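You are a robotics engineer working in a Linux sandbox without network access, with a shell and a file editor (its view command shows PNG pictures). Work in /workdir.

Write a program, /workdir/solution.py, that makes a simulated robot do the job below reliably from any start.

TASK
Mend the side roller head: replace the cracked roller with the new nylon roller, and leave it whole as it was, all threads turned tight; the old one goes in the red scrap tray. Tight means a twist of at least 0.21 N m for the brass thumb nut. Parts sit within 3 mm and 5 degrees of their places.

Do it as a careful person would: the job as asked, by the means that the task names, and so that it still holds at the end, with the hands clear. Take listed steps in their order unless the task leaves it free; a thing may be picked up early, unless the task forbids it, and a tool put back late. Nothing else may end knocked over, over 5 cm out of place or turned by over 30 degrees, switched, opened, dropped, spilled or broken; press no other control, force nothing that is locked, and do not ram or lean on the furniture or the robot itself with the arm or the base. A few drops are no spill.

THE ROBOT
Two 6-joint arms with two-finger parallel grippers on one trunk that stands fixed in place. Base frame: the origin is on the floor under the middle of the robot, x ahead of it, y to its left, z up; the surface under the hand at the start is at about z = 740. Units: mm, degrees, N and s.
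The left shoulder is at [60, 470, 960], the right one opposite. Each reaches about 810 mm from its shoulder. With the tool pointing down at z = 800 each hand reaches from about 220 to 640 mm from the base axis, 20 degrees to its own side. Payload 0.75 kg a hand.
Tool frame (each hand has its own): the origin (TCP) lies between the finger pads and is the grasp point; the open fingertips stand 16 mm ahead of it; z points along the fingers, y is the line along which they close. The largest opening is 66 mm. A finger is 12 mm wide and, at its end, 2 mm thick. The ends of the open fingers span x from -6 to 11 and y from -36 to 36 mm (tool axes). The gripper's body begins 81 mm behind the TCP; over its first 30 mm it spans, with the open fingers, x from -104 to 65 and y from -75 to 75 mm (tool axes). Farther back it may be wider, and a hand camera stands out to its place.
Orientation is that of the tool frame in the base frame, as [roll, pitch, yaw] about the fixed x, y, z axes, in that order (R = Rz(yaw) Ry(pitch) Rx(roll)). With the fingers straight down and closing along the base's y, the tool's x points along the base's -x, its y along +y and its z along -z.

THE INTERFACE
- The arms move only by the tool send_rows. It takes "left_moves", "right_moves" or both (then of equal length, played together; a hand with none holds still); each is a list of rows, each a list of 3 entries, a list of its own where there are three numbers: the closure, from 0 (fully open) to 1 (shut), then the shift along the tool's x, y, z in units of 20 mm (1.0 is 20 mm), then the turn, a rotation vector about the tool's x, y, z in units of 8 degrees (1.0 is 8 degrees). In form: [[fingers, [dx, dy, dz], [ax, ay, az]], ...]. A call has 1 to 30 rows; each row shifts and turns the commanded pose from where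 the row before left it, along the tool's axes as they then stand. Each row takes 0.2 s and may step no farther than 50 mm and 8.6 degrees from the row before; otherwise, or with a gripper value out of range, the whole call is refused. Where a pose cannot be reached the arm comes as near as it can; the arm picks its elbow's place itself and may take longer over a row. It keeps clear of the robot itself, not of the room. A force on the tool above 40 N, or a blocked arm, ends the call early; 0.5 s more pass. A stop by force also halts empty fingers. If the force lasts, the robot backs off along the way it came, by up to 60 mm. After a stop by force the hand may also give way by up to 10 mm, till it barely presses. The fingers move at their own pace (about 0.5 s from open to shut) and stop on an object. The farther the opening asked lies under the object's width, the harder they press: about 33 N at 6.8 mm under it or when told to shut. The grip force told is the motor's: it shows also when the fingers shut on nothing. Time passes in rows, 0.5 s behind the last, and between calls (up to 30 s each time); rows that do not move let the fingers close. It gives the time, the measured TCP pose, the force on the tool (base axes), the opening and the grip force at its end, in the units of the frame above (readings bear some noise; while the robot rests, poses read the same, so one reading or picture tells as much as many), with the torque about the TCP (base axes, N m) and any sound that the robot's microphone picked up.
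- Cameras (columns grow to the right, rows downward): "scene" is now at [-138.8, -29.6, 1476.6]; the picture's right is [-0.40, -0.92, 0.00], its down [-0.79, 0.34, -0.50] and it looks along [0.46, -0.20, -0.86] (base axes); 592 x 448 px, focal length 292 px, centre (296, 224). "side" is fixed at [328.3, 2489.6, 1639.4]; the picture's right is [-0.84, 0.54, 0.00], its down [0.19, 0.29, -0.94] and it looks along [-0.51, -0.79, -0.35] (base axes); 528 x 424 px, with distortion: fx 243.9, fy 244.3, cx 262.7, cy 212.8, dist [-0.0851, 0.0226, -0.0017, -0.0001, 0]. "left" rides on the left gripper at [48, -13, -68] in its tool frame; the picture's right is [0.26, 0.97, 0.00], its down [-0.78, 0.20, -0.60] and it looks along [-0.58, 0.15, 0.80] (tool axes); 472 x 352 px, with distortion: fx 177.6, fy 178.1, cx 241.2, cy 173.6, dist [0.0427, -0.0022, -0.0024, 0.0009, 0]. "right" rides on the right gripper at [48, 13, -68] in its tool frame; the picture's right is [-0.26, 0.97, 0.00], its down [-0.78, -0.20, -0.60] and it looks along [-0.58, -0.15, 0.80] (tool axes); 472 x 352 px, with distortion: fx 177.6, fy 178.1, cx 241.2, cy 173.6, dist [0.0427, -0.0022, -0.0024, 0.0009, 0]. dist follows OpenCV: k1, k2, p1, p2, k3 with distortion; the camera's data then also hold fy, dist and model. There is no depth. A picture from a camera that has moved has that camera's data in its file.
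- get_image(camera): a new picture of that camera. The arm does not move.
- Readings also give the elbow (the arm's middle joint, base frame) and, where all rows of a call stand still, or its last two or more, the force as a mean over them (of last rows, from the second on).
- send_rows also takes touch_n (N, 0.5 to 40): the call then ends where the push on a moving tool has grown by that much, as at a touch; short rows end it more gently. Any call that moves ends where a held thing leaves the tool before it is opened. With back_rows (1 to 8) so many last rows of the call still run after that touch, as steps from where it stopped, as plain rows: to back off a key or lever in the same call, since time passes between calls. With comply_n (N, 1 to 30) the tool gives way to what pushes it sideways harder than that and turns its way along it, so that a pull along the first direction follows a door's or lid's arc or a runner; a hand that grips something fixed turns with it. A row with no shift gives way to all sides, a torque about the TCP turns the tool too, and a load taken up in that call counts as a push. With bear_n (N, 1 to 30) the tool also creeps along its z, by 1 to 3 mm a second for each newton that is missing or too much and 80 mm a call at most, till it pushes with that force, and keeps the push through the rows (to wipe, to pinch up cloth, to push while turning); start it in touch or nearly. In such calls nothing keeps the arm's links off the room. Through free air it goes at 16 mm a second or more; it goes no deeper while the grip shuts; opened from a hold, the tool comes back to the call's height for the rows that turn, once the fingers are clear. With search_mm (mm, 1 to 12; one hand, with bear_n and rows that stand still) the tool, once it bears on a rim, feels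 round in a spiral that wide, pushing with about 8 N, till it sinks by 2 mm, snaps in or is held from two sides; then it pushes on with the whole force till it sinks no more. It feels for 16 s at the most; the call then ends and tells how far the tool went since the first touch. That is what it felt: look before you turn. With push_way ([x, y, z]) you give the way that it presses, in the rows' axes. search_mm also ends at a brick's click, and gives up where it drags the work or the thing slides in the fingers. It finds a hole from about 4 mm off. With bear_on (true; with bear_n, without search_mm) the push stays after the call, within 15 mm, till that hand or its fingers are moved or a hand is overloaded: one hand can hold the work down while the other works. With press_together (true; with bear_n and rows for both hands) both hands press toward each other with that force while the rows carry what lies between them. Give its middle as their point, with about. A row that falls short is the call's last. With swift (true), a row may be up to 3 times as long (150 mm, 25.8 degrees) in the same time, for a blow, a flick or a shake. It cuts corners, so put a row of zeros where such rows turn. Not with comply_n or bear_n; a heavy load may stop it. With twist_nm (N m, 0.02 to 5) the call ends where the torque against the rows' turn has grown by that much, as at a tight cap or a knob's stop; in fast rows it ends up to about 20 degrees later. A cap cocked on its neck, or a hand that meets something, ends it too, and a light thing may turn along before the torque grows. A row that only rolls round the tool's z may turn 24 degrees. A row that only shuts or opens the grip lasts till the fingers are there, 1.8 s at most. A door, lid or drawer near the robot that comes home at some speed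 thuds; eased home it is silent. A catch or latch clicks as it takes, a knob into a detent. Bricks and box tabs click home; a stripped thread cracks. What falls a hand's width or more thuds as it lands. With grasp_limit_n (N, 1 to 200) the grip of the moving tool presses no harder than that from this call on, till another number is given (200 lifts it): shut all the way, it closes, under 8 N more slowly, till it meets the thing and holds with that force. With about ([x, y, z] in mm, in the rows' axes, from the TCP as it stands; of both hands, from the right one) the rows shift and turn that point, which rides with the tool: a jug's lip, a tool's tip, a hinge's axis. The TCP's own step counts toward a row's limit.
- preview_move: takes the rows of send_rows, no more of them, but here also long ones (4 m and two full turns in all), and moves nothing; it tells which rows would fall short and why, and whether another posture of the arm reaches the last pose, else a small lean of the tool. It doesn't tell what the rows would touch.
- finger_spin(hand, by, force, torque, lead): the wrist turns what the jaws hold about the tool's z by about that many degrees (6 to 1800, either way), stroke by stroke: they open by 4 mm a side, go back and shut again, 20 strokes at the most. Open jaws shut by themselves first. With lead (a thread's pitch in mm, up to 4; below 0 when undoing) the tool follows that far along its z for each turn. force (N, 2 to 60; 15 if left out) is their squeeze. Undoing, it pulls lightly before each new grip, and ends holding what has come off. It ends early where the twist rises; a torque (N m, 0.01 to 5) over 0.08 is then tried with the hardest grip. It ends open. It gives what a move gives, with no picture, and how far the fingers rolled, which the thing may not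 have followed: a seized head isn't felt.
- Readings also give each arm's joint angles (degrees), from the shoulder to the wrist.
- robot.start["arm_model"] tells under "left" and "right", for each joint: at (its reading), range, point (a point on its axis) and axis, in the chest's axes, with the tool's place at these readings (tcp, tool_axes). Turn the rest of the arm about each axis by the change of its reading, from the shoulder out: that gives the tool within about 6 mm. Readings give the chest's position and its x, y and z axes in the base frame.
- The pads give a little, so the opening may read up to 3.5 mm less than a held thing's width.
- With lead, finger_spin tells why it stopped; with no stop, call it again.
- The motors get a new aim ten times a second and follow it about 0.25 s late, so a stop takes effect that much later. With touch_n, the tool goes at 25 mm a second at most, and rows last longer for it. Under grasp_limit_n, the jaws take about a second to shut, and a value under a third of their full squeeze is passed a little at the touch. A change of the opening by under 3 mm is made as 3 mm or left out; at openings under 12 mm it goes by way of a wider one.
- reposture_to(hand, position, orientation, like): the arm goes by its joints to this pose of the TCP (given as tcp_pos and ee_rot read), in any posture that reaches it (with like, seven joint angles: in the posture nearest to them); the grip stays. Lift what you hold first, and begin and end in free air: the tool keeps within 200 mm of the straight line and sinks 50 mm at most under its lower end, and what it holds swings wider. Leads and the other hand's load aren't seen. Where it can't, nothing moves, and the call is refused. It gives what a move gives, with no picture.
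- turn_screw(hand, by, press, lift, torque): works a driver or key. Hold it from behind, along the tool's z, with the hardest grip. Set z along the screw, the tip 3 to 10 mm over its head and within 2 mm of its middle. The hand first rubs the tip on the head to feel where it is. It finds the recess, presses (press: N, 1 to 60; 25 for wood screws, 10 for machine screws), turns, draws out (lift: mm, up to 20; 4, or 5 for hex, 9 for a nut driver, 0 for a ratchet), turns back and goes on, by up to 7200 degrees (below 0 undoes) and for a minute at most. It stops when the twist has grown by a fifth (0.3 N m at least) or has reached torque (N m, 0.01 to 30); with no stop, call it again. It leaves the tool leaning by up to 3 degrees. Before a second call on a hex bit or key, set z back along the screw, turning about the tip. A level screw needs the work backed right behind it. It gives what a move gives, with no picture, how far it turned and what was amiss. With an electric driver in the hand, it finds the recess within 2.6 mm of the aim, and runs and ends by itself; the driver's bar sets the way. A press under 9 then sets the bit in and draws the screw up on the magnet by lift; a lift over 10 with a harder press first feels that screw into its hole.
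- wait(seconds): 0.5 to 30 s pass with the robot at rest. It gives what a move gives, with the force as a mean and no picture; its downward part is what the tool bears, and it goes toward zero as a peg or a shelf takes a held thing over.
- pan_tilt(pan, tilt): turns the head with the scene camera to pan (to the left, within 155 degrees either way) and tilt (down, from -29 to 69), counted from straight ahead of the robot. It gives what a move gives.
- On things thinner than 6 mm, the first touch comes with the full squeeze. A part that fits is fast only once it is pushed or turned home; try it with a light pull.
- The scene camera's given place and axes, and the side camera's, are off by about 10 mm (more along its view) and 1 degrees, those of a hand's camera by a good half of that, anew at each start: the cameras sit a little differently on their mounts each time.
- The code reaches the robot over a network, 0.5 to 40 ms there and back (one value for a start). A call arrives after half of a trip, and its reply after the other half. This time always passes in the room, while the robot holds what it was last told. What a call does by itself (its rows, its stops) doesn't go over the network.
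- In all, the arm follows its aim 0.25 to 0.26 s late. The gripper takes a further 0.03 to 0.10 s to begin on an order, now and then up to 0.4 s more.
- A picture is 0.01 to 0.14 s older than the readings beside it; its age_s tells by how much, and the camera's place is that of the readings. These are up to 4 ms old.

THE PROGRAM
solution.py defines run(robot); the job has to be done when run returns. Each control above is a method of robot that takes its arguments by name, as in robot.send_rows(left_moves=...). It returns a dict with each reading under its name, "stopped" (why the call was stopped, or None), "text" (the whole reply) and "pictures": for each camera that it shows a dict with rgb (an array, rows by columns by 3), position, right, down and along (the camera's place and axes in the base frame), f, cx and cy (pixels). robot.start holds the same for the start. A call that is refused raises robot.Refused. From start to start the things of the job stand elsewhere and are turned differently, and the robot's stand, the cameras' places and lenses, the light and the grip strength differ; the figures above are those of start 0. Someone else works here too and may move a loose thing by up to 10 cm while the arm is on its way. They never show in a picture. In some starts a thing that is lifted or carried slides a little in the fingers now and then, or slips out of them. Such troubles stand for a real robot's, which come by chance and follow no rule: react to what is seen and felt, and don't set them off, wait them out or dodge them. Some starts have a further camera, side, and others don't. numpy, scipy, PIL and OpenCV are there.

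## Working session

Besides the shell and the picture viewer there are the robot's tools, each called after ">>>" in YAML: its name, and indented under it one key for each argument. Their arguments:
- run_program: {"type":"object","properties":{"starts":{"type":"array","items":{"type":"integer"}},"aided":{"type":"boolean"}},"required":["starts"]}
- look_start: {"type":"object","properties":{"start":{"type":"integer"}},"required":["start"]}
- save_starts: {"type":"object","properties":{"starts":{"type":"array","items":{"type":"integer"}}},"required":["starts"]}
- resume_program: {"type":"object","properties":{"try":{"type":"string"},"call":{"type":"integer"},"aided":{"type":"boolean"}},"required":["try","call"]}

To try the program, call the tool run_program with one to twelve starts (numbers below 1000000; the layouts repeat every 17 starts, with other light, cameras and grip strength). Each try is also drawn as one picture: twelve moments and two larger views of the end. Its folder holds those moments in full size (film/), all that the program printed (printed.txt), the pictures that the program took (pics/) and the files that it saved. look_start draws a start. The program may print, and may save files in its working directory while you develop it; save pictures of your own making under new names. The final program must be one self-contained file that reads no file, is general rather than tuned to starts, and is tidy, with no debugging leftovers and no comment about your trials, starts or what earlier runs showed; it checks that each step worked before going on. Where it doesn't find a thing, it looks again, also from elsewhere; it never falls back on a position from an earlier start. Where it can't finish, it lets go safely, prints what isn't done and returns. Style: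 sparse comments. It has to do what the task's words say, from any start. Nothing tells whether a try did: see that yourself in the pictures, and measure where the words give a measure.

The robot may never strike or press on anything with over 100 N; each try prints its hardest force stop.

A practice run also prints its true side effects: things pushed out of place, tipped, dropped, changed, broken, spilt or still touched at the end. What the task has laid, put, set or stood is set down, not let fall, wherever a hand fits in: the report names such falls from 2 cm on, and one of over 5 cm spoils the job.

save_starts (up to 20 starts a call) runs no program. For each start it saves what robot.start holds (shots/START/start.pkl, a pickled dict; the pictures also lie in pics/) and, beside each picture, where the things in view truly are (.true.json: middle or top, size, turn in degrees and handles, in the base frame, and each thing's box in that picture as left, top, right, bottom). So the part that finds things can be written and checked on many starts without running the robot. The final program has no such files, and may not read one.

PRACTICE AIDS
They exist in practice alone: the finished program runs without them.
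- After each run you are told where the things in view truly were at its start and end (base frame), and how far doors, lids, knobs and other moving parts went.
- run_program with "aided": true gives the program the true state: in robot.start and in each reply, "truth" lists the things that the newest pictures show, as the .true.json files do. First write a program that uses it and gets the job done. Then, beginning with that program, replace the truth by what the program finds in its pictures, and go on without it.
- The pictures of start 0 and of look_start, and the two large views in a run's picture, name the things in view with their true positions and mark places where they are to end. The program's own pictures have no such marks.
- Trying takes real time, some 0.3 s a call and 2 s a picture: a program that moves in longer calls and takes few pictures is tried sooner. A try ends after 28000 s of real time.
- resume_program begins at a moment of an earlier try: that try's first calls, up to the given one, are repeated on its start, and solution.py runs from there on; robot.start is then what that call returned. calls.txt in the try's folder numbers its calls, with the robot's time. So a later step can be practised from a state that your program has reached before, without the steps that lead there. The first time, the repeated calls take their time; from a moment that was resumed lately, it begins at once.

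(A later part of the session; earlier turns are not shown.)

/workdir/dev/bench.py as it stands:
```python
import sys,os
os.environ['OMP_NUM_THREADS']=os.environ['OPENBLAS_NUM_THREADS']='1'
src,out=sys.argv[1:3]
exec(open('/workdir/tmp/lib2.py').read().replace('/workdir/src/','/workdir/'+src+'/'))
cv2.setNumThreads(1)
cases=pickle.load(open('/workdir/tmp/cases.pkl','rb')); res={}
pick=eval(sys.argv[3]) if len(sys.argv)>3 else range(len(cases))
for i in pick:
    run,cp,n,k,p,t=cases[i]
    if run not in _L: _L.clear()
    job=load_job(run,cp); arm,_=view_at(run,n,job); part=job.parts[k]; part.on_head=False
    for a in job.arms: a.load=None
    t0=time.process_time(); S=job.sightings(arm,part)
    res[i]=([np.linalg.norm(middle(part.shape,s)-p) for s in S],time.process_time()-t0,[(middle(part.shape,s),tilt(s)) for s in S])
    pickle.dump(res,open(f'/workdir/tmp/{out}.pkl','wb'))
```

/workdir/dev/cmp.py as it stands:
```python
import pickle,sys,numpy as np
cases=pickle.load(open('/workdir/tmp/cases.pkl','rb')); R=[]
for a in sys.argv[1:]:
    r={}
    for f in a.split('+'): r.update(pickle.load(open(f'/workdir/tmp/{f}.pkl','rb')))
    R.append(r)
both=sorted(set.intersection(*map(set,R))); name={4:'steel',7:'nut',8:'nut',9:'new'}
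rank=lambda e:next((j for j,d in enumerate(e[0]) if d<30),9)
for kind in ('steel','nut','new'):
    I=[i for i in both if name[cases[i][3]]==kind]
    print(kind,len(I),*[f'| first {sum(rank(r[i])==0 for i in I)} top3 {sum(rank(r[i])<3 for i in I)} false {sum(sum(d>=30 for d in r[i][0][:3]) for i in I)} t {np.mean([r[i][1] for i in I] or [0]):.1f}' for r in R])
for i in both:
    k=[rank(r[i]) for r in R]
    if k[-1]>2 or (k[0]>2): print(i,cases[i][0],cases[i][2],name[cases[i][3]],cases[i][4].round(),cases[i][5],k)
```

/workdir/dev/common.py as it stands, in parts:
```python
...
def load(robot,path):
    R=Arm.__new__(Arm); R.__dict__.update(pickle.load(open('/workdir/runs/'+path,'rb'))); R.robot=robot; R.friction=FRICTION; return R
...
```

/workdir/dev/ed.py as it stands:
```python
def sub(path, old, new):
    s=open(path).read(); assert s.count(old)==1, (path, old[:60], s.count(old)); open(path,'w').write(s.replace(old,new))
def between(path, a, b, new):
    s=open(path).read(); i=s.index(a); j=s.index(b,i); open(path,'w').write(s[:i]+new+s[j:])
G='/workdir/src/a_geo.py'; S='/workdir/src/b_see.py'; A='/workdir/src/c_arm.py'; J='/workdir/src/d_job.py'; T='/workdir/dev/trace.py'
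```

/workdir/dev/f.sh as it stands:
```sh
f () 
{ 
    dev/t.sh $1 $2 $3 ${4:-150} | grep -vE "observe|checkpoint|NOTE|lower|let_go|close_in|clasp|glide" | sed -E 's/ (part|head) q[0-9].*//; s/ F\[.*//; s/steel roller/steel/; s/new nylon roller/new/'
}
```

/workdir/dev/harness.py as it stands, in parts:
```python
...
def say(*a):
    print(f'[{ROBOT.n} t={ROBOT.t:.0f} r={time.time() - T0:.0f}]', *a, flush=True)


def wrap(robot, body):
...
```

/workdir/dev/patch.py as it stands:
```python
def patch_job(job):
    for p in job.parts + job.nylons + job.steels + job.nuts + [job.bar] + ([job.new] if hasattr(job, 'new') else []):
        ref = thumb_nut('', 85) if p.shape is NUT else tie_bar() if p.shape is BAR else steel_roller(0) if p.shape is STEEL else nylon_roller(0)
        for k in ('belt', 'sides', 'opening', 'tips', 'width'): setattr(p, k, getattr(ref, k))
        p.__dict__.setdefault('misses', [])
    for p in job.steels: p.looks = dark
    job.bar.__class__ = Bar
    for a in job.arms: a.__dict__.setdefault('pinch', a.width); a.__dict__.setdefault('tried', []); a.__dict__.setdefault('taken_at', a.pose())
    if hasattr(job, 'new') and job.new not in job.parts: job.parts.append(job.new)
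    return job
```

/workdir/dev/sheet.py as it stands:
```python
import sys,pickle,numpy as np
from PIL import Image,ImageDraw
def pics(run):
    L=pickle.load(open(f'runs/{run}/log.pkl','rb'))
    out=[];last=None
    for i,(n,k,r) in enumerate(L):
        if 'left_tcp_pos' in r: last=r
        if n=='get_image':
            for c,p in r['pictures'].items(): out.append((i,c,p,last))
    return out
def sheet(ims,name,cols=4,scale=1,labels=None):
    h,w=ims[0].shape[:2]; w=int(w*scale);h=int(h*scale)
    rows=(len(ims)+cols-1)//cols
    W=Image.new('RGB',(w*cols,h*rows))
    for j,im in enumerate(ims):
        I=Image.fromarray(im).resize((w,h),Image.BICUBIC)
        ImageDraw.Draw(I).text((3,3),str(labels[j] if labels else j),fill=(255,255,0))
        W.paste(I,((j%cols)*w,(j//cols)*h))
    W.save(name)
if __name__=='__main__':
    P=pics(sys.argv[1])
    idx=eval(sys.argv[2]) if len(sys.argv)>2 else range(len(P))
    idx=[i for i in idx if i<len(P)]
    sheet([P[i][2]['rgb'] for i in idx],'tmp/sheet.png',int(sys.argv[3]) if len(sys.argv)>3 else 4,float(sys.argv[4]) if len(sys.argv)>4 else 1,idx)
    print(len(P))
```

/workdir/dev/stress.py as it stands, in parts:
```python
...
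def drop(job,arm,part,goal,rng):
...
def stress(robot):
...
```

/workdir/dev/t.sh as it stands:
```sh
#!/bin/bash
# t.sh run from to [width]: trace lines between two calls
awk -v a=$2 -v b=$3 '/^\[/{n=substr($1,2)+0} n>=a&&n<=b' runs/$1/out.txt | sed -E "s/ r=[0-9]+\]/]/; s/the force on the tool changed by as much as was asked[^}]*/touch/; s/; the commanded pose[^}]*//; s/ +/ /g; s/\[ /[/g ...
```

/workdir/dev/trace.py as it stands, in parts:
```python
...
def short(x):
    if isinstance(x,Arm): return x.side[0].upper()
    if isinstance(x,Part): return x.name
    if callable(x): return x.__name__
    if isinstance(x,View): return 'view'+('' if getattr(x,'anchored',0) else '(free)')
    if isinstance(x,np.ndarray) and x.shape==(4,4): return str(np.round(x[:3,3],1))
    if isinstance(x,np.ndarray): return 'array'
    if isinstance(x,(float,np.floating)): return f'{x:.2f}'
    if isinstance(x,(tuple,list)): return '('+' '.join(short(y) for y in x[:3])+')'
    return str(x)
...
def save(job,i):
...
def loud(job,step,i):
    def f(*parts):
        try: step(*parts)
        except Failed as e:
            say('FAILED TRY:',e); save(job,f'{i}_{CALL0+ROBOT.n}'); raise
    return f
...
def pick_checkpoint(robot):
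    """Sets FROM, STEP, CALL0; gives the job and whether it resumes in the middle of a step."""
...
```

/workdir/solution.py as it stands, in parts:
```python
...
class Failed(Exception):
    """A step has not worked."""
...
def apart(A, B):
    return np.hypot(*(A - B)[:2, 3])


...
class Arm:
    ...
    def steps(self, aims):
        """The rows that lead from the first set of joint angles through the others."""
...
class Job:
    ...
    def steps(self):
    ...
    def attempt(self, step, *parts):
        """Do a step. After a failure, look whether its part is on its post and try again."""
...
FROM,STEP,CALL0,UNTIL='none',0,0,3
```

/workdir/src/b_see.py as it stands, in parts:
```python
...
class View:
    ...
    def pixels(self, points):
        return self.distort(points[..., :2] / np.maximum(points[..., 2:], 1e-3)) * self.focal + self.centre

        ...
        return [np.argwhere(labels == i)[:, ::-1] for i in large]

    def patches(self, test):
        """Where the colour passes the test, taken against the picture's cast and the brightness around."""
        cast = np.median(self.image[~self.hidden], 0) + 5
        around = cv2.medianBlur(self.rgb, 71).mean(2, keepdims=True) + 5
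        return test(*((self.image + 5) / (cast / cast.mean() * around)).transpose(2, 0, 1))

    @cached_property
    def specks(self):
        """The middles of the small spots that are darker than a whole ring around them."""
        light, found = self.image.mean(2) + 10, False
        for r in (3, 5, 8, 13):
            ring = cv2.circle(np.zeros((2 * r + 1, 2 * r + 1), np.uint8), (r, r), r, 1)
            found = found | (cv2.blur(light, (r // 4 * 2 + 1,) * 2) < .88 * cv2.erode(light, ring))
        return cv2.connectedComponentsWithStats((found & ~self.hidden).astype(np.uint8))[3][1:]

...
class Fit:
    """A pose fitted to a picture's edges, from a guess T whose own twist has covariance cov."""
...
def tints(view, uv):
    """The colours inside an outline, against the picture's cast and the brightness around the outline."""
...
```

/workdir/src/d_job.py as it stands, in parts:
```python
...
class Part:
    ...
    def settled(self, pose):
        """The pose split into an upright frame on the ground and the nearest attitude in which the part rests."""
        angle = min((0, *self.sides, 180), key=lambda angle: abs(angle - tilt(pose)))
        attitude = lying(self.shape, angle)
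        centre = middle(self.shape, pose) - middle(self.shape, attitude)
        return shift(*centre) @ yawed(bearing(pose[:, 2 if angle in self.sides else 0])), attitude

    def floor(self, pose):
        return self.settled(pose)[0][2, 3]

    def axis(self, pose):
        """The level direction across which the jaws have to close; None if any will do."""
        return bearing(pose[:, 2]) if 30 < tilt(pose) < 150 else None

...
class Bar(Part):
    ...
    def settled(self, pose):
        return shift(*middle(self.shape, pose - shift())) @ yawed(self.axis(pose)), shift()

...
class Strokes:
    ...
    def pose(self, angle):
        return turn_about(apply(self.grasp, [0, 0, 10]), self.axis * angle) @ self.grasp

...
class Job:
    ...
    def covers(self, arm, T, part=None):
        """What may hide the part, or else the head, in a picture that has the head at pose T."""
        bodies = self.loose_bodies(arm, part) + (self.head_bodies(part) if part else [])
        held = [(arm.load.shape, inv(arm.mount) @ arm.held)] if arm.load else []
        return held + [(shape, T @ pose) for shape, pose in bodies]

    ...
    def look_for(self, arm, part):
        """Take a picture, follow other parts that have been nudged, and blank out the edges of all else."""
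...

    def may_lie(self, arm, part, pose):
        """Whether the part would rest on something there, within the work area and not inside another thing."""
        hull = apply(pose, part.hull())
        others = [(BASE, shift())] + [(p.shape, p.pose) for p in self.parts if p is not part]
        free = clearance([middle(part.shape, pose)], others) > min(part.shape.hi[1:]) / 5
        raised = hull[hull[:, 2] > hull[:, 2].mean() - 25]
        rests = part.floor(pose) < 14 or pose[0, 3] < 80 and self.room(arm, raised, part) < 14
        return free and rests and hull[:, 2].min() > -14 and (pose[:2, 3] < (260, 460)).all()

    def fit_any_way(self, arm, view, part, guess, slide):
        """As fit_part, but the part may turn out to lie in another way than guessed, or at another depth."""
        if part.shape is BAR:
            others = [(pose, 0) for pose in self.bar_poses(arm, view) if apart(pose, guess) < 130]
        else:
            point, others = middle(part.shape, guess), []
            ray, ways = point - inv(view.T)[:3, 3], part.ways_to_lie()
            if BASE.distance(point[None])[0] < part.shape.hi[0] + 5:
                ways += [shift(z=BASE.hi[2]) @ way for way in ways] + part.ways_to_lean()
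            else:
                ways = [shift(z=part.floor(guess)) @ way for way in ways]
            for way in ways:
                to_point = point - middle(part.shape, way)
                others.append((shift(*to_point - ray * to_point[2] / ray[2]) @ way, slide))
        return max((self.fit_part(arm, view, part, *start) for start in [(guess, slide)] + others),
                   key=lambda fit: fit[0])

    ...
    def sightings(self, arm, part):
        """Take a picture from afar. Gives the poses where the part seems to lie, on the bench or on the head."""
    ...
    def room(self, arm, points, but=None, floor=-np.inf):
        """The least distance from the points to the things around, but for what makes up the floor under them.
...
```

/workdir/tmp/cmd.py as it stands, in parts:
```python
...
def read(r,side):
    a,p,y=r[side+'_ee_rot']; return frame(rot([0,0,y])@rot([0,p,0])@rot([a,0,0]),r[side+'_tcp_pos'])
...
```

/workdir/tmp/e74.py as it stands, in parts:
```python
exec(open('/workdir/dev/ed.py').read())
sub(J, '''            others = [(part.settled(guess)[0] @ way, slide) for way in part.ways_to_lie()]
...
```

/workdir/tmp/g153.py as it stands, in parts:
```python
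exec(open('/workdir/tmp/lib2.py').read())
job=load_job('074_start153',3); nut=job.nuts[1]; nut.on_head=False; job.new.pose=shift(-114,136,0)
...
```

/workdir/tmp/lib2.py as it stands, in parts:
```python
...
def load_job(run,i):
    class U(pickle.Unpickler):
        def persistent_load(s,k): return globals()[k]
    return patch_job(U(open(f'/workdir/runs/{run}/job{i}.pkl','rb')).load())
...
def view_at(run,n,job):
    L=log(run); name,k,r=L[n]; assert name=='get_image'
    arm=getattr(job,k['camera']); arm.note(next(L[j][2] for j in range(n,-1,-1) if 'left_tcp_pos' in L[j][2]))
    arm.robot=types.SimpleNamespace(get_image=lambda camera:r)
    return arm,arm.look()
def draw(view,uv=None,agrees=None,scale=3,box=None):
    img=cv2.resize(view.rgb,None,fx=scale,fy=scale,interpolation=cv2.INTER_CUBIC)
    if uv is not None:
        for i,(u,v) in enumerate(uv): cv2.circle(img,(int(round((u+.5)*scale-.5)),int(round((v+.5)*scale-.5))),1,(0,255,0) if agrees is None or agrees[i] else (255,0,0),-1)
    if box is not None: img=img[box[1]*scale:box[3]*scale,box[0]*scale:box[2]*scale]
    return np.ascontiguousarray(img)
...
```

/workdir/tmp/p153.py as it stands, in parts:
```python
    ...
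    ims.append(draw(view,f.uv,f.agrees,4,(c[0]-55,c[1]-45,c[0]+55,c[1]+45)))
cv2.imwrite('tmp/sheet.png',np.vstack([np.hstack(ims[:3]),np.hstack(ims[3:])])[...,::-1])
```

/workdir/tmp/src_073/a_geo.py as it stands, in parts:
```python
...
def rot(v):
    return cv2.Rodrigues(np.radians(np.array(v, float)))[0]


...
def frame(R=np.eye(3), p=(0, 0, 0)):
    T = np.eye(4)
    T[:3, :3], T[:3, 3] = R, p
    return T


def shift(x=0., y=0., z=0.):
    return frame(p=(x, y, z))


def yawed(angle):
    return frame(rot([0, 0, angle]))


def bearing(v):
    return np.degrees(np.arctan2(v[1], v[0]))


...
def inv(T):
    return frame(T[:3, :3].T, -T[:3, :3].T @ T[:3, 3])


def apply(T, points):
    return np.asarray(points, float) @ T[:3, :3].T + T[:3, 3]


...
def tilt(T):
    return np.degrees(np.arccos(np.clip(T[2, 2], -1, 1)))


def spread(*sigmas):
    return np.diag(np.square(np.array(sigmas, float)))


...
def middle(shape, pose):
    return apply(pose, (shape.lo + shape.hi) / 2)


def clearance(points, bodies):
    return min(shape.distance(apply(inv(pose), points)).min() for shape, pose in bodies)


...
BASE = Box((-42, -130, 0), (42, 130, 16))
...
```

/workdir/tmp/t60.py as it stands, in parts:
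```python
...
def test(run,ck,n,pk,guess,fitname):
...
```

>>> resume_program:
  try: "073_start150"
  call: 82
  aided: true

```text
start 150: the program ran to its end; ended at 228 s after 33 calls; force stops 0; side effects: none; picture: runs/076_start150/film.png
truly, at the start (base frame, mm): nylon roller middle [450.0, 15.0, 784.0], turned -90.0 degrees; steel roller middle [450.0, 15.0, 818.0], turned -90.0 degrees; nylon roller middle [333.0, 153.0, 760.0], turned -20.0 degrees; steel roller middle [450.0, -70.0, 818.0], turned -90.0 degrees; nylon roller middle [450.0, -155.0, 784.0], turned -90.0 degrees; steel roller middle [450.0, -155.0, 818.0], turned -90.0 degrees; tie bar middle [450.0, -70.0, 839.0], turned -90.0 degrees; brass thumb nut middle [450.0, 15.0, 853.0], turned -90.0 degrees; brass thumb nut middle [450.0, -155.0, 853.0], turned -90.0 degrees; cracked roller middle [450.0, -70.0, 784.0], turned -90.0 degrees; former scrap top [465.0, -345.0, 744.0], turned -90.0 degrees; red scrap tray middle [465.0, -345.0, 755.0], turned -90.0 degrees; hose spigot middle [433.0, 336.0, 765.0], turned -90.0 degrees; black thumb nut middle [510.0, 336.0, 756.0], turned 90.0 degrees; roller leaflet middle [724.0, -206.0, 873.0], turned -105.0 degrees; drain plug middle [443.0, 408.0, 765.0], turned -90.0 degrees
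truly, at the end (base frame, mm): nylon roller middle [450.0, 15.0, 784.0], turned -90.0 degrees; steel roller middle [450.0, 15.0, 818.0], turned -90.0 degrees; nylon roller middle [326.0, 67.0, 760.0], turned -53.0 degrees; nylon roller middle [450.0, -155.0, 784.0], turned -90.0 degrees; steel roller middle [450.0, -155.0, 818.0], turned -90.0 degrees; tie bar middle [450.0, -70.0, 839.0], turned -90.0 degrees; brass thumb nut middle [356.0, 150.0, 748.0], turned -176.0 degrees; brass thumb nut middle [450.0, -155.0, 853.0], turned -90.0 degrees; cracked roller middle [450.0, -70.0, 784.0], turned -90.0 degrees; former scrap top [465.0, -345.0, 744.0], turned -90.0 degrees; black thumb nut middle [510.0, 336.0, 756.0], turned 90.0 degrees; black thumb nut middle [510.0, 408.0, 756.0], turned 90.0 degrees; red scrap tray middle [465.0, -345.0, 755.0], turned -90.0 degrees
```

```bash
cd /workdir && . dev/f.sh; f 075_start153 0 400 | cut -c1-190; echo; f 076_start150 0 400 | cut -c1-150; (nohup python dev/bench.py src new1 > tmp/new1.log 2>&1 &)
```

```text
[0 t=186] borrowing 074_start153/job2.pkl
[0 t=186] ===== take off the left thumb nut
[0 t=186] FAILED TRY: resumed
Trying again because resumed.
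[4 t=191] free_hand -> None
[6 t=193] pose_on_post L view left thumb nut -> None
[8 t=194] pose_on_post L view left thumb nut -> None
[10 t=198] spot L left thumb nut [-53.9 141.2 0.] fit_any_way -> False [-53.9 141.2 0.] tilt0 TRUE [-42. 100. 28.]t180
[12 t=202] sightings L left thumb nut -> ([-39.2 105.6 33.5]) tilt180 TRUE [-43. 100. 28.]t180
[14 t=231] spot L left thumb nut [-39.2 105.6 33.5] fit_any_way -> True [-39.9 106.2 35.6] tilt180 TRUE [-42. 99. 28.]t180
[14 t=231] any_grip left thumb nut L -> (L (0 15 0)) 
[17 t=236] spot L left thumb nut [-39.9 106.2 35.6] fit_part -> True [-39.7 105.6 35.6] tilt180 TRUE [-42. 99. 28.]t180
[22 t=241] pick_up L left thumb nut (0 15 0) -> True tcp[-44.7 112.4 57.1] w28.2 load[-42.7 110.4 55.9] tilt[-120.8 132.7]
[23 t=245] set_down L [-140. 220. 16.] RAISED Failed a part has slipped in the left hand
[23 t=245] make_handy L left thumb nut RAISED Failed a part has slipped in the left hand
[23 t=245] FAILED TRY: a part has slipped in the left hand
Trying again because a part has slipped in the left hand.
[27 t=251] free_hand -> None
[29 t=254] pose_on_post L view left thumb nut -> None
[31 t=255] pose_on_post L view left thumb nut -> None
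[33 t=258] spot L left thumb nut [-140.9 216.2 0.] fit_any_way -> True [-142.4 216.9 16.3] tilt180 TRUE [-142. 212. 11.]t180
[33 t=258] any_grip left thumb nut L -> (L (75 -39 0)) 
[36 t=265] spot L left thumb nut [-142.4 216.9 16.3] fit_part -> True [-143.3 217.2 17.4] tilt180 TRUE [-142. 212. 11.]t180
[41 t=270] pick_up L left thumb nut (75 -39 0) -> True tcp[-135.8 217.8 44.] w28.3 load[-141.5 215. 44.] tilt[-159.6 -82.]
[47 t=281] set_down L [-109.4 227.9 16.4] -> True tcp[-108.2 228.4 67.8] w49.4
[49 t=285] spot L left thumb nut [-110.1 227.8 16.9] fit_any_way -> True [-110.5 229.1 16.3] tilt90 TRUE [-111. 215. 17.]t90
[49 t=285] any_grip left thumb nut L -> (L (-51.42 -33 0)) 
[52 t=291] spot L left thumb nut [-110.5 229.1 16.3] fit_part -> True [-111. 229.1 15.9] tilt90 TRUE [-111. 215. 17.]t90
[57 t=296] pick_up L left thumb nut (-51.42 -33 0) -> True tcp[-112.7 213. 49.3] w28.5 load[-111.5 230.8 39.8] tilt[-0.7 -126.8]
[63 t=306] set_down L [-80. 222. 1.7] -> True tcp[-81.7 228.9 62.1] w49.5
[65 t=310] spot L left thumb nut [-80.1 220.7 1.5] fit_any_way -> True [-79.2 220.6 0.2] tilt0 TRUE [-80. 215. 11.]t0
[65 t=310] make_handy L left thumb nut -> (0 0 0) tcp[-91.9 229.5 97.2] w49.5

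[0 t=175] borrowing 074_start150/job2.pkl
[0 t=175] ===== take off the left thumb nut
[0 t=175] FAILED TRY: resumed
Trying again because resumed.
[4 t=179] free_hand -> None
[6 t=181] pose_on_post L view left thumb nut -> [0.1 85.3 112.7] tilt0.2
[17 t=191] reach_for L left thumb nut [-1. 86.2 133.9] -> None tcp[-2.3 86.1 131.] w48.8
[20 t=198] stroke 45 -45 -> False tcp[-2.5 83.9 129.7] w28.3
[22 t=205] stroke 45 -45 -> False tcp[-2.7 84.3 129.6] w28.3
[24 t=212] stroke 45 -45 -> False tcp[-1.7 84.5 128.3] w28.3
[26 t=218] stroke 45 0 -> False tcp[-1.4 86.7 127.7] w28.1
[27 t=219] unscrew L left thumb nut -> None tcp[-1.4 87.2 137.3] w28.1 load[0. 85.6 121.6] tilt[0.5 0.2]
[33 t=228] set_down L [-95. 220. 0.] -> True tcp[-99.8 227. 59.6] w49.1
```

```bash
cd /workdir && sleep 570; python dev/cmp.py old new1 | head -30; cat tmp/old.log tmp/new1.log
```

```text
steel 12 | first 6 top3 7 false 13 t 13.8 | first 8 top3 9 false 9 t 13.3
nut 1 | first 1 top3 1 false 0 t 20.3 | first 1 top3 1 false 0 t 20.6
new 27 | first 27 top3 27 false 7 t 15.4 | first 27 top3 27 false 14 t 14.3
5 035_start3 157 steel [-11.   4. 100.] 16 [9, 9]
6 035_start3 165 steel [-11.   4. 100.] 16 [9, 9]
7 035_start3 173 steel [-11.   4. 100.] 16 [9, 0]
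28 051_start46 233 steel [-202.  -16.   16.] 0 [3, 0]
29 051_start46 290 steel [-63.   6.  22.] 72 [9, 2]
30 051_start46 392 steel [-207.  -27.   22.] 72 [1, 3]
```

```bash
cd /workdir && while pgrep -f dev/bench.py >/dev/null; do sleep 10; done; python dev/cmp.py old new1
```

```text
Still running in the background as job /tmp/bash_jobs.1000/5f72460c9ccb (pid 9887).
```

```bash
cat /tmp/bash_jobs.1000/5f72460c9ccb/stdout
```

```text
steel 59 | first 45 top3 52 false 65 t 12.9 | first 46 top3 53 false 58 t 13.5
nut 48 | first 39 top3 40 false 8 t 20.3 | first 40 top3 42 false 13 t 22.2
new 71 | first 68 top3 68 false 24 t 15.1 | first 69 top3 69 false 38 t 14.9
5 035_start3 157 steel [-11.   4. 100.] 16 [9, 9]
6 035_start3 165 steel [-11.   4. 100.] 16 [9, 9]
7 035_start3 173 steel [-11.   4. 100.] 16 [9, 0]
28 051_start46 233 steel [-202.  -16.   16.] 0 [3, 0]
29 051_start46 290 steel [-63.   6.  22.] 72 [9, 2]
30 051_start46 392 steel [-207.  -27.   22.] 72 [1, 3]
57 058_start61 241 steel [-242.  -68.   15.] 0 [4, 2]
112 069_start82 764 new [-122.   85.   21.] 106 [9, 0]
114 069_start82 774 new [-122.   85.   21.] 106 [9, 9]
121 069_start83 190 nut [-17.  94. 102.] 0 [9, 9]
122 069_start83 192 nut [-17.  94. 102.] 0 [9, 1]
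123 069_start83 196 nut [-17.  94. 102.] 0 [9, 9]
124 069_start83 201 nut [-19. 103. 100.] 0 [9, 9]
126 069_start83 241 nut [-19. 103. 100.] 0 [9, 9]
128 069_start83 283 nut [-19. 103.  99.] 0 [9, 9]
131 069_start83 492 steel [-116. -129.   22.] 72 [9, 0]
134 069_start84 354 steel [-55. -19.  23.] 151 [1, 9]
152 069_start86 846 new [-120.   89.   21.] 0 [9, 9]
153 069_start86 896 nut [ 32. -36.  22.] 0 [9, 0]
154 069_start86 898 nut [ 32. -36.  22.] 0 [9, 9]
167 070_start84 8 steel [-55. -19.  23.] 151 [0, 9]
169 070_start84 30 steel [-55. -19.  23.] 151 [2, 9]
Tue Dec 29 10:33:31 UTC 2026
```

```bash
cd /workdir && cat > dev/why.py <<'E'
exec(open('/workdir/tmp/lib2.py').read())
cases=pickle.load(open('/workdir/tmp/cases.pkl','rb')); ims=[]
_sw=sweep
def sweep(*a):
    global G; G=_sw(*a); return G
for i in map(int,sys.argv[1:]):
    run,cp,n,k,p,t=cases[i]
    job=load_job(run,cp); arm,_=view_at(run,n,job); part=job.parts[k]; part.on_head=False
    for a in job.arms: a.load=None
    S=job.sightings(arm,part); view=job.look_for(arm,part)
    print(i,p.round(),t,'anchored',view.anchored,'found',[(middle(part.shape,s).round().tolist(),round(tilt(s))) for s in S[:4]])
    print('   sweep near',[(j,middle(part.shape,g).round().tolist(),round(tilt(g))) for j,g in enumerate(G) if np.linalg.norm(middle(part.shape,g)-p)<45])
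    best=None
    for yaw in range(0,360,30):
        g=shift(*p)@yawed(yaw)@frame(rot([0,t,0]))@shift(z=-part.shape.hi[2]/2)
        f=Fit(view,view.T@g,spread(5,5,5,5,5,1),[(part.shape,shift())],job.covers(arm,view.T,part),8)
        if f.quality and (best is None or f.evidence>best.evidence): best=f
    c=view.pixels(apply(view.T,p)).astype(int); c=np.clip(c,(50,40),view.size-(51,41))
    if best:
        P=inv(view.T)@best.T; print('   true fit',round(best.quality,2),round(best.evidence),middle(part.shape,P).round(),round(tilt(P)),'looks',part.looks(*tints(view,best.uv).T).mean().round(2),'may',job.may_lie(arm,part,P),'any',round(job.fit_any_way(arm,view,part,P,6)[0]))
    box=(c[0]-50,c[1]-40,c[0]+50,c[1]+40)
    a=draw(view,best.uv if best else None,best.agrees if best else None,3,box)
    m=cv2.resize((view.patches(part.looks)*160+view.hidden*60).astype(np.uint8),None,fx=3,fy=3,interpolation=0)[box[1]*3:box[3]*3,box[0]*3:box[2]*3]
    cv2.putText(a,str(i),(4,16),0,.6,(255,255,0),2); ims.append(np.vstack([a,np.dstack([m]*3)]))
cv2.imwrite('tmp/sheet.png',np.hstack(ims)[...,::-1])
E
python dev/why.py 114 152 134 167 154
```

```text
114 [-122.   85.   21.] 106 anchored True found []
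   sweep near []
   true fit 0.71 2733 [-120.   84.   22.] 105 looks 0.24 may True any 0
152 [-120.   89.   21.] 0 anchored True found []
   sweep near [(0, [-123.0, 90.0, 25.0], 107)]
   true fit 1.0 1993 [-122.   84.   22.] 1 looks 0.96 may False any 0
134 [-55. -19.  23.] 151 anchored True found [([200.0, 10.0, 24.0], 77)]
   sweep near []
   true fit 0.76 1695 [-60. -17.  20.] 152 looks 1.0 may True any 1906
167 [-55. -19.  23.] 151 anchored True found [([35.0, 16.0, 125.0], 77)]
   sweep near []
   true fit 0.78 2000 [-60. -15.  20.] 156 looks 1.0 may True any 2191
154 [ 32. -36.  22.] 0 anchored True found []
   sweep near [(1, [56.0, -12.0, 8.0], 180), (5, [48.0, 1.0, 15.0], 90)]
```

View /workdir/tmp/sheet.png

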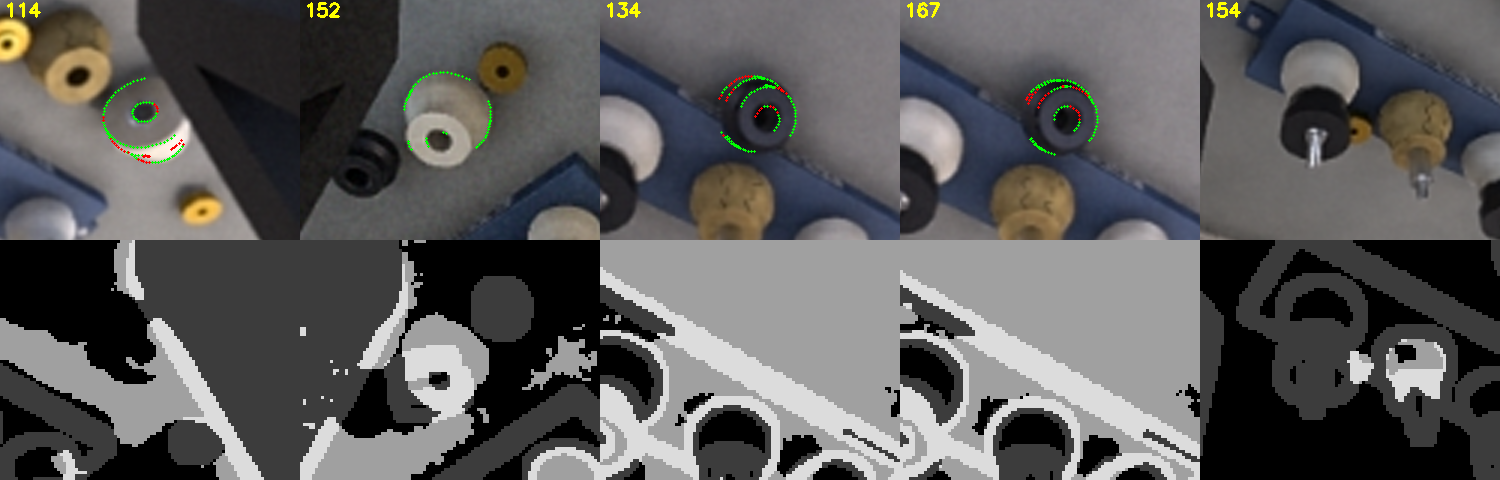

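```bash
cd /workdir && python - <<'E'
exec(open('/workdir/dev/ed.py').read())
between(S,'    def patches(self, test):','    @cached_property','''    def patches(self, test):
        """Where the colour, taken against the picture's cast and the brightness around, stands out and passes."""
        cast = np.median(self.image[~self.hidden], 0) + 5
        around = cv2.medianBlur(self.rgb, 71).mean(2, keepdims=True) + 5
        tint = ((self.image + 5) / (cast / cast.mean() * around)).transpose(2, 0, 1)
        return test(*tint) & (abs(tint - 1).max(0) > .1)

''')
E
S="[i for i,c in enumerate(cases) if c[3]==4]"
python dev/bench.py src s2a "$S[::2]" & python dev/bench.py src s2b "$S[1::2]"; wait; python dev/cmp.py old new1 s2a+s2b
```

```text
steel 59 | first 45 top3 52 false 65 t 12.9 | first 46 top3 53 false 58 t 13.5 | first 47 top3 56 false 78 t 14.3
nut 0 | first 0 top3 0 false 0 t 0.0 | first 0 top3 0 false 0 t 0.0 | first 0 top3 0 false 0 t 0.0
new 0 | first 0 top3 0 false 0 t 0.0 | first 0 top3 0 false 0 t 0.0 | first 0 top3 0 false 0 t 0.0
5 035_start3 157 steel [-11.   4. 100.] 16 [9, 9, 9]
6 035_start3 165 steel [-11.   4. 100.] 16 [9, 9, 9]
7 035_start3 173 steel [-11.   4. 100.] 16 [9, 0, 0]
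28 051_start46 233 steel [-202.  -16.   16.] 0 [3, 0, 0]
29 051_start46 290 steel [-63.   6.  22.] 72 [9, 2, 2]
57 058_start61 241 steel [-242.  -68.   15.] 0 [4, 2, 2]
131 069_start83 492 steel [-116. -129.   22.] 72 [9, 0, 0]
169 070_start84 30 steel [-55. -19.  23.] 151 [2, 9, 9]
```

```bash
cd /workdir && python - <<'E'
import pickle,numpy as np
from collections import Counter
cases=pickle.load(open('tmp/cases.pkl','rb')); r=pickle.load(open('tmp/new1.pkl','rb'))
for f in ('s2a','s2b'): r.update(pickle.load(open(f'tmp/{f}.pkl','rb')))
C={}
for i,(d,t,P) in r.items():
    for k,(e,(p,tl)) in enumerate(zip(d,P)):
        if e>=30 and k<3:
            c='top' if p[2]>60 else 'platform' if p[0]<-230 else 'head' if abs(p[0])<70 and abs(p[1])<170 else 'tray' if -380<p[1]<-190 and -70<p[0]<90 else 'back' if p[0]>115 else 'left' if p[1]>330 else 'other'
            C.setdefault(({4:'steel',7:'nut',8:'nut',9:'new'}[cases[i][3]],c),[]).append((i,*p.round().astype(int).tolist(),round(tl)))
for k,v in sorted(C.items()): print(k,len(v),v[:7])
E
```

```text
('new', 'back') 12 [(3, 159, 251, 23, 107), (18, 145, 267, 26, 107), (19, 207, 98, 24, 107), (25, 150, 247, 29, 107), (56, 124, 133, 27, 107), (60, 120, 180, 30, 107), (66, 145, 267, 27, 107)]
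('new', 'head') 1 [(93, -49, 142, 22, 107)]
('new', 'other') 4 [(25, 105, 53, 24, 107), (56, 107, 112, 37, 107), (112, -90, 19, 24, 107), (151, -96, -5, 25, 107)]
('new', 'platform') 15 [(3, -318, 315, 26, 107), (9, -319, 269, 28, 107), (9, -321, 290, 23, 107), (10, -319, 296, 27, 107), (10, -319, 266, 26, 107), (18, -320, 275, 24, 107), (22, -320, 314, 27, 107)]
('new', 'top') 6 [(27, 39, 66, 140, 107), (46, 37, -117, 136, 107), (49, 14, -133, 133, 107), (49, 25, -63, 135, 107), (140, 62, 109, 98, 107), (140, 20, 111, 139, 107)]
('nut', 'back') 2 [(84, 116, 438, 9, 35), (123, 133, 384, 18, 35)]
('nut', 'head') 3 [(122, 43, 111, 32, 90), (122, 64, 112, 11, 90), (126, -10, 155, 17, 35)]
('nut', 'other') 6 [(100, -175, 11, 14, 90), (101, -174, 11, 14, 90), (102, -173, 15, 15, 90), (117, -136, -45, 14, 90), (119, -145, -28, 11, 90), (119, -163, -73, 19, 90)]
('nut', 'top') 2 [(153, -10, -70, 117, 90), (155, -4, -28, 76, 90)]
('steel', 'head') 36 [(5, 30, 29, 35, 77), (7, -24, 126, 21, 77), (28, -31, 112, 38, 77), (32, -21, -127, 24, 77), (33, -19, -131, 21, 77), (36, -35, 118, 35, 77), (38, -12, -136, 22, 77)]
('steel', 'left') 3 [(39, -40, 394, 14, 77), (39, -50, 370, 30, 77), (41, 49, 355, 21, 77)]
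('steel', 'other') 5 [(36, -142, 147, 21, 77), (97, -105, 63, 21, 77), (97, -119, 46, 22, 77), (131, -126, -160, 26, 77), (165, -20, -189, 23, 77)]
('steel', 'platform') 5 [(77, -274, 104, 20, 77), (135, -313, 105, 23, 77), (135, -313, 127, 22, 77), (168, -314, 126, 22, 77), (172, -314, -23, 23, 77)]
('steel', 'top') 14 [(29, 52, 78, 113, 180), (29, 40, 98, 122, 77), (30, 38, 51, 113, 180), (30, 27, 27, 127, 77), (57, 35, 22, 122, 77), (58, 33, 18, 125, 77), (89, 44, 53, 110, 180)]
('steel', 'tray') 15 [(43, 48, -196, 20, 77), (43, 4, -195, 23, 77), (47, -15, -195, 23, 77), (57, 18, -195, 23, 77), (62, 25, -196, 23, 77), (65, -11, -200, 23, 77), (71, -64, -304, 24, 77)]
```

```bash
cd /workdir && python - <<'E'
exec(open('/workdir/dev/ed.py').read())
between(J,'    def may_lie(','    def fit_any_way','''    def may_lie(self, arm, part, pose):
        """Whether the part would rest on something there, within the work area and not inside another thing."""
        others = [(BASE, shift())] + [(p.shape, p.pose) for p in self.parts if p is not part]
        free = clearance([middle(part.shape, pose)], others) > min(part.shape.hi[1:] * (.6, .3))
        rests = part.floor(pose) < 14 or pose[0, 3] < 80 and self.room(arm, part.props(pose), part) < 14
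        return free and rests and apply(pose, part.hull())[:, 2].min() > -14 and (pose[:2, 3] < (260, 460)).all()

''')
sub(J,'''    def axis(self, pose):
        """The level direction''','''    def props(self, pose):
        """Points of which one has to be held up if the part is to stay above the bench."""
        return self.settled(pose)[0][None, :3, 3]

    def axis(self, pose):
        """The level direction''')
sub(J,'''    def axis(self, pose):
        return bearing(pose[:, 0])
''','''    def props(self, pose):
        hull = apply(pose, self.hull())
        return hull[hull[:, 2] > hull[:, 2].mean() - 25]

    def axis(self, pose):
        return bearing(pose[:, 0])
''')
E
(python dev/bench.py src s3a "range(0,178,2)" & python dev/bench.py src s3b "range(1,178,2)"; wait; python dev/cmp.py old s3a+s3b) > tmp/s3.log 2>&1; cat tmp/s3.log
```

```text
Still running in the background as job /tmp/bash_jobs.1000/339d90ad7290 (pid 11280).
```

```bash
cd /workdir && cat tmp/s3.log
```

```text
steel 59 | first 45 top3 52 false 65 t 12.9 | first 53 top3 56 false 67 t 14.6
nut 48 | first 39 top3 40 false 8 t 20.3 | first 40 top3 42 false 13 t 21.0
new 71 | first 68 top3 68 false 24 t 15.1 | first 69 top3 69 false 34 t 14.9
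5 035_start3 157 steel [-11.   4. 100.] 16 [9, 9]
6 035_start3 165 steel [-11.   4. 100.] 16 [9, 9]
7 035_start3 173 steel [-11.   4. 100.] 16 [9, 0]
28 051_start46 233 steel [-202.  -16.   16.] 0 [3, 0]
29 051_start46 290 steel [-63.   6.  22.] 72 [9, 0]
57 058_start61 241 steel [-242.  -68.   15.] 0 [4, 1]
112 069_start82 764 new [-122.   85.   21.] 106 [9, 0]
114 069_start82 774 new [-122.   85.   21.] 106 [9, 9]
121 069_start83 190 nut [-17.  94. 102.] 0 [9, 9]
122 069_start83 192 nut [-17.  94. 102.] 0 [9, 1]
123 069_start83 196 nut [-17.  94. 102.] 0 [9, 9]
124 069_start83 201 nut [-19. 103. 100.] 0 [9, 9]
126 069_start83 241 nut [-19. 103. 100.] 0 [9, 9]
128 069_start83 283 nut [-19. 103.  99.] 0 [9, 9]
131 069_start83 492 steel [-116. -129.   22.] 72 [9, 0]
152 069_start86 846 new [-120.   89.   21.] 0 [9, 9]
153 069_start86 896 nut [ 32. -36.  22.] 0 [9, 0]
154 069_start86 898 nut [ 32. -36.  22.] 0 [9, 9]
169 070_start84 30 steel [-55. -19.  23.] 151 [2, 9]
```

```bash
cd /workdir && cat > dev/flow.py <<'E'


# ================= drops within the real flow (practice only) =================
_travel=Job.travel; RNG=np.random.default_rng(); DROPS={}; BUSY=[]; NOW=[0]
def travel_(job,arm,goal):
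    if arm.load and not BUSY and DROPS.get(NOW[0],0)<1 and apart(arm.pose(),goal)>25 and RNG.random()<CHANCE and not (arm.load is job.bar and RNG.random()<.5):
        DROPS[NOW[0]]=DROPS.get(NOW[0],0)+1; BUSY.append(1)
        try: drop(job,arm,arm.load,goal,RNG)
        finally: BUSY.pop()
    return _travel(job,arm,goal)
Job.travel=travel_
def flow(robot):
    job,broken=pick_checkpoint(robot) if FROM and robot.start['time_s']>0 else (Job(robot),False)
    if STEP==0: save(job,0); job.attempt(loud(job,job.survey,0))
    for i,(name,step,part) in enumerate(job.steps(),1):
        if i<STEP or i>=UNTIL: continue
        NOW[0]=i; n0=ROBOT.n
        if broken:
            DROPS[i]=1
            def step(*parts,real=step,first=[1]):
                if first: first.pop(); raise Failed('resumed')
                real(*parts)
        else: save(job,i)
        say('=====',name)
        try: job.attempt(loud(job,step,i),part); broken=False
        except Failed as e: say('RESULT LOST',name,ROBOT.n-n0,e); job.attempt(job.withdraw); return
        if DROPS.get(i): say('RESULT ok',name,ROBOT.n-n0)
    job.attempt(job.withdraw); say('ALL DONE')
def run(robot): wrap(robot,flow)
E
cat > mkf.sh <<'E'
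#!/bin/bash
# mkf.sh "run prefixes to resume from" chance [until]
cd /workdir; cat src/*.py dev/harness.py dev/patch.py dev/trace.py dev/stress.py dev/flow.py > solution.py
echo "FROM,STEP,CALL0,UNTIL,CHANCE='$1',0,0,${3:-12},$2" >> solution.py
python -c "import ast;ast.parse(open('solution.py').read())"
E
chmod +x mkf.sh; cp -r src tmp/src_077; ./mkf.sh "" 0.55
```

```text
(no output)
```

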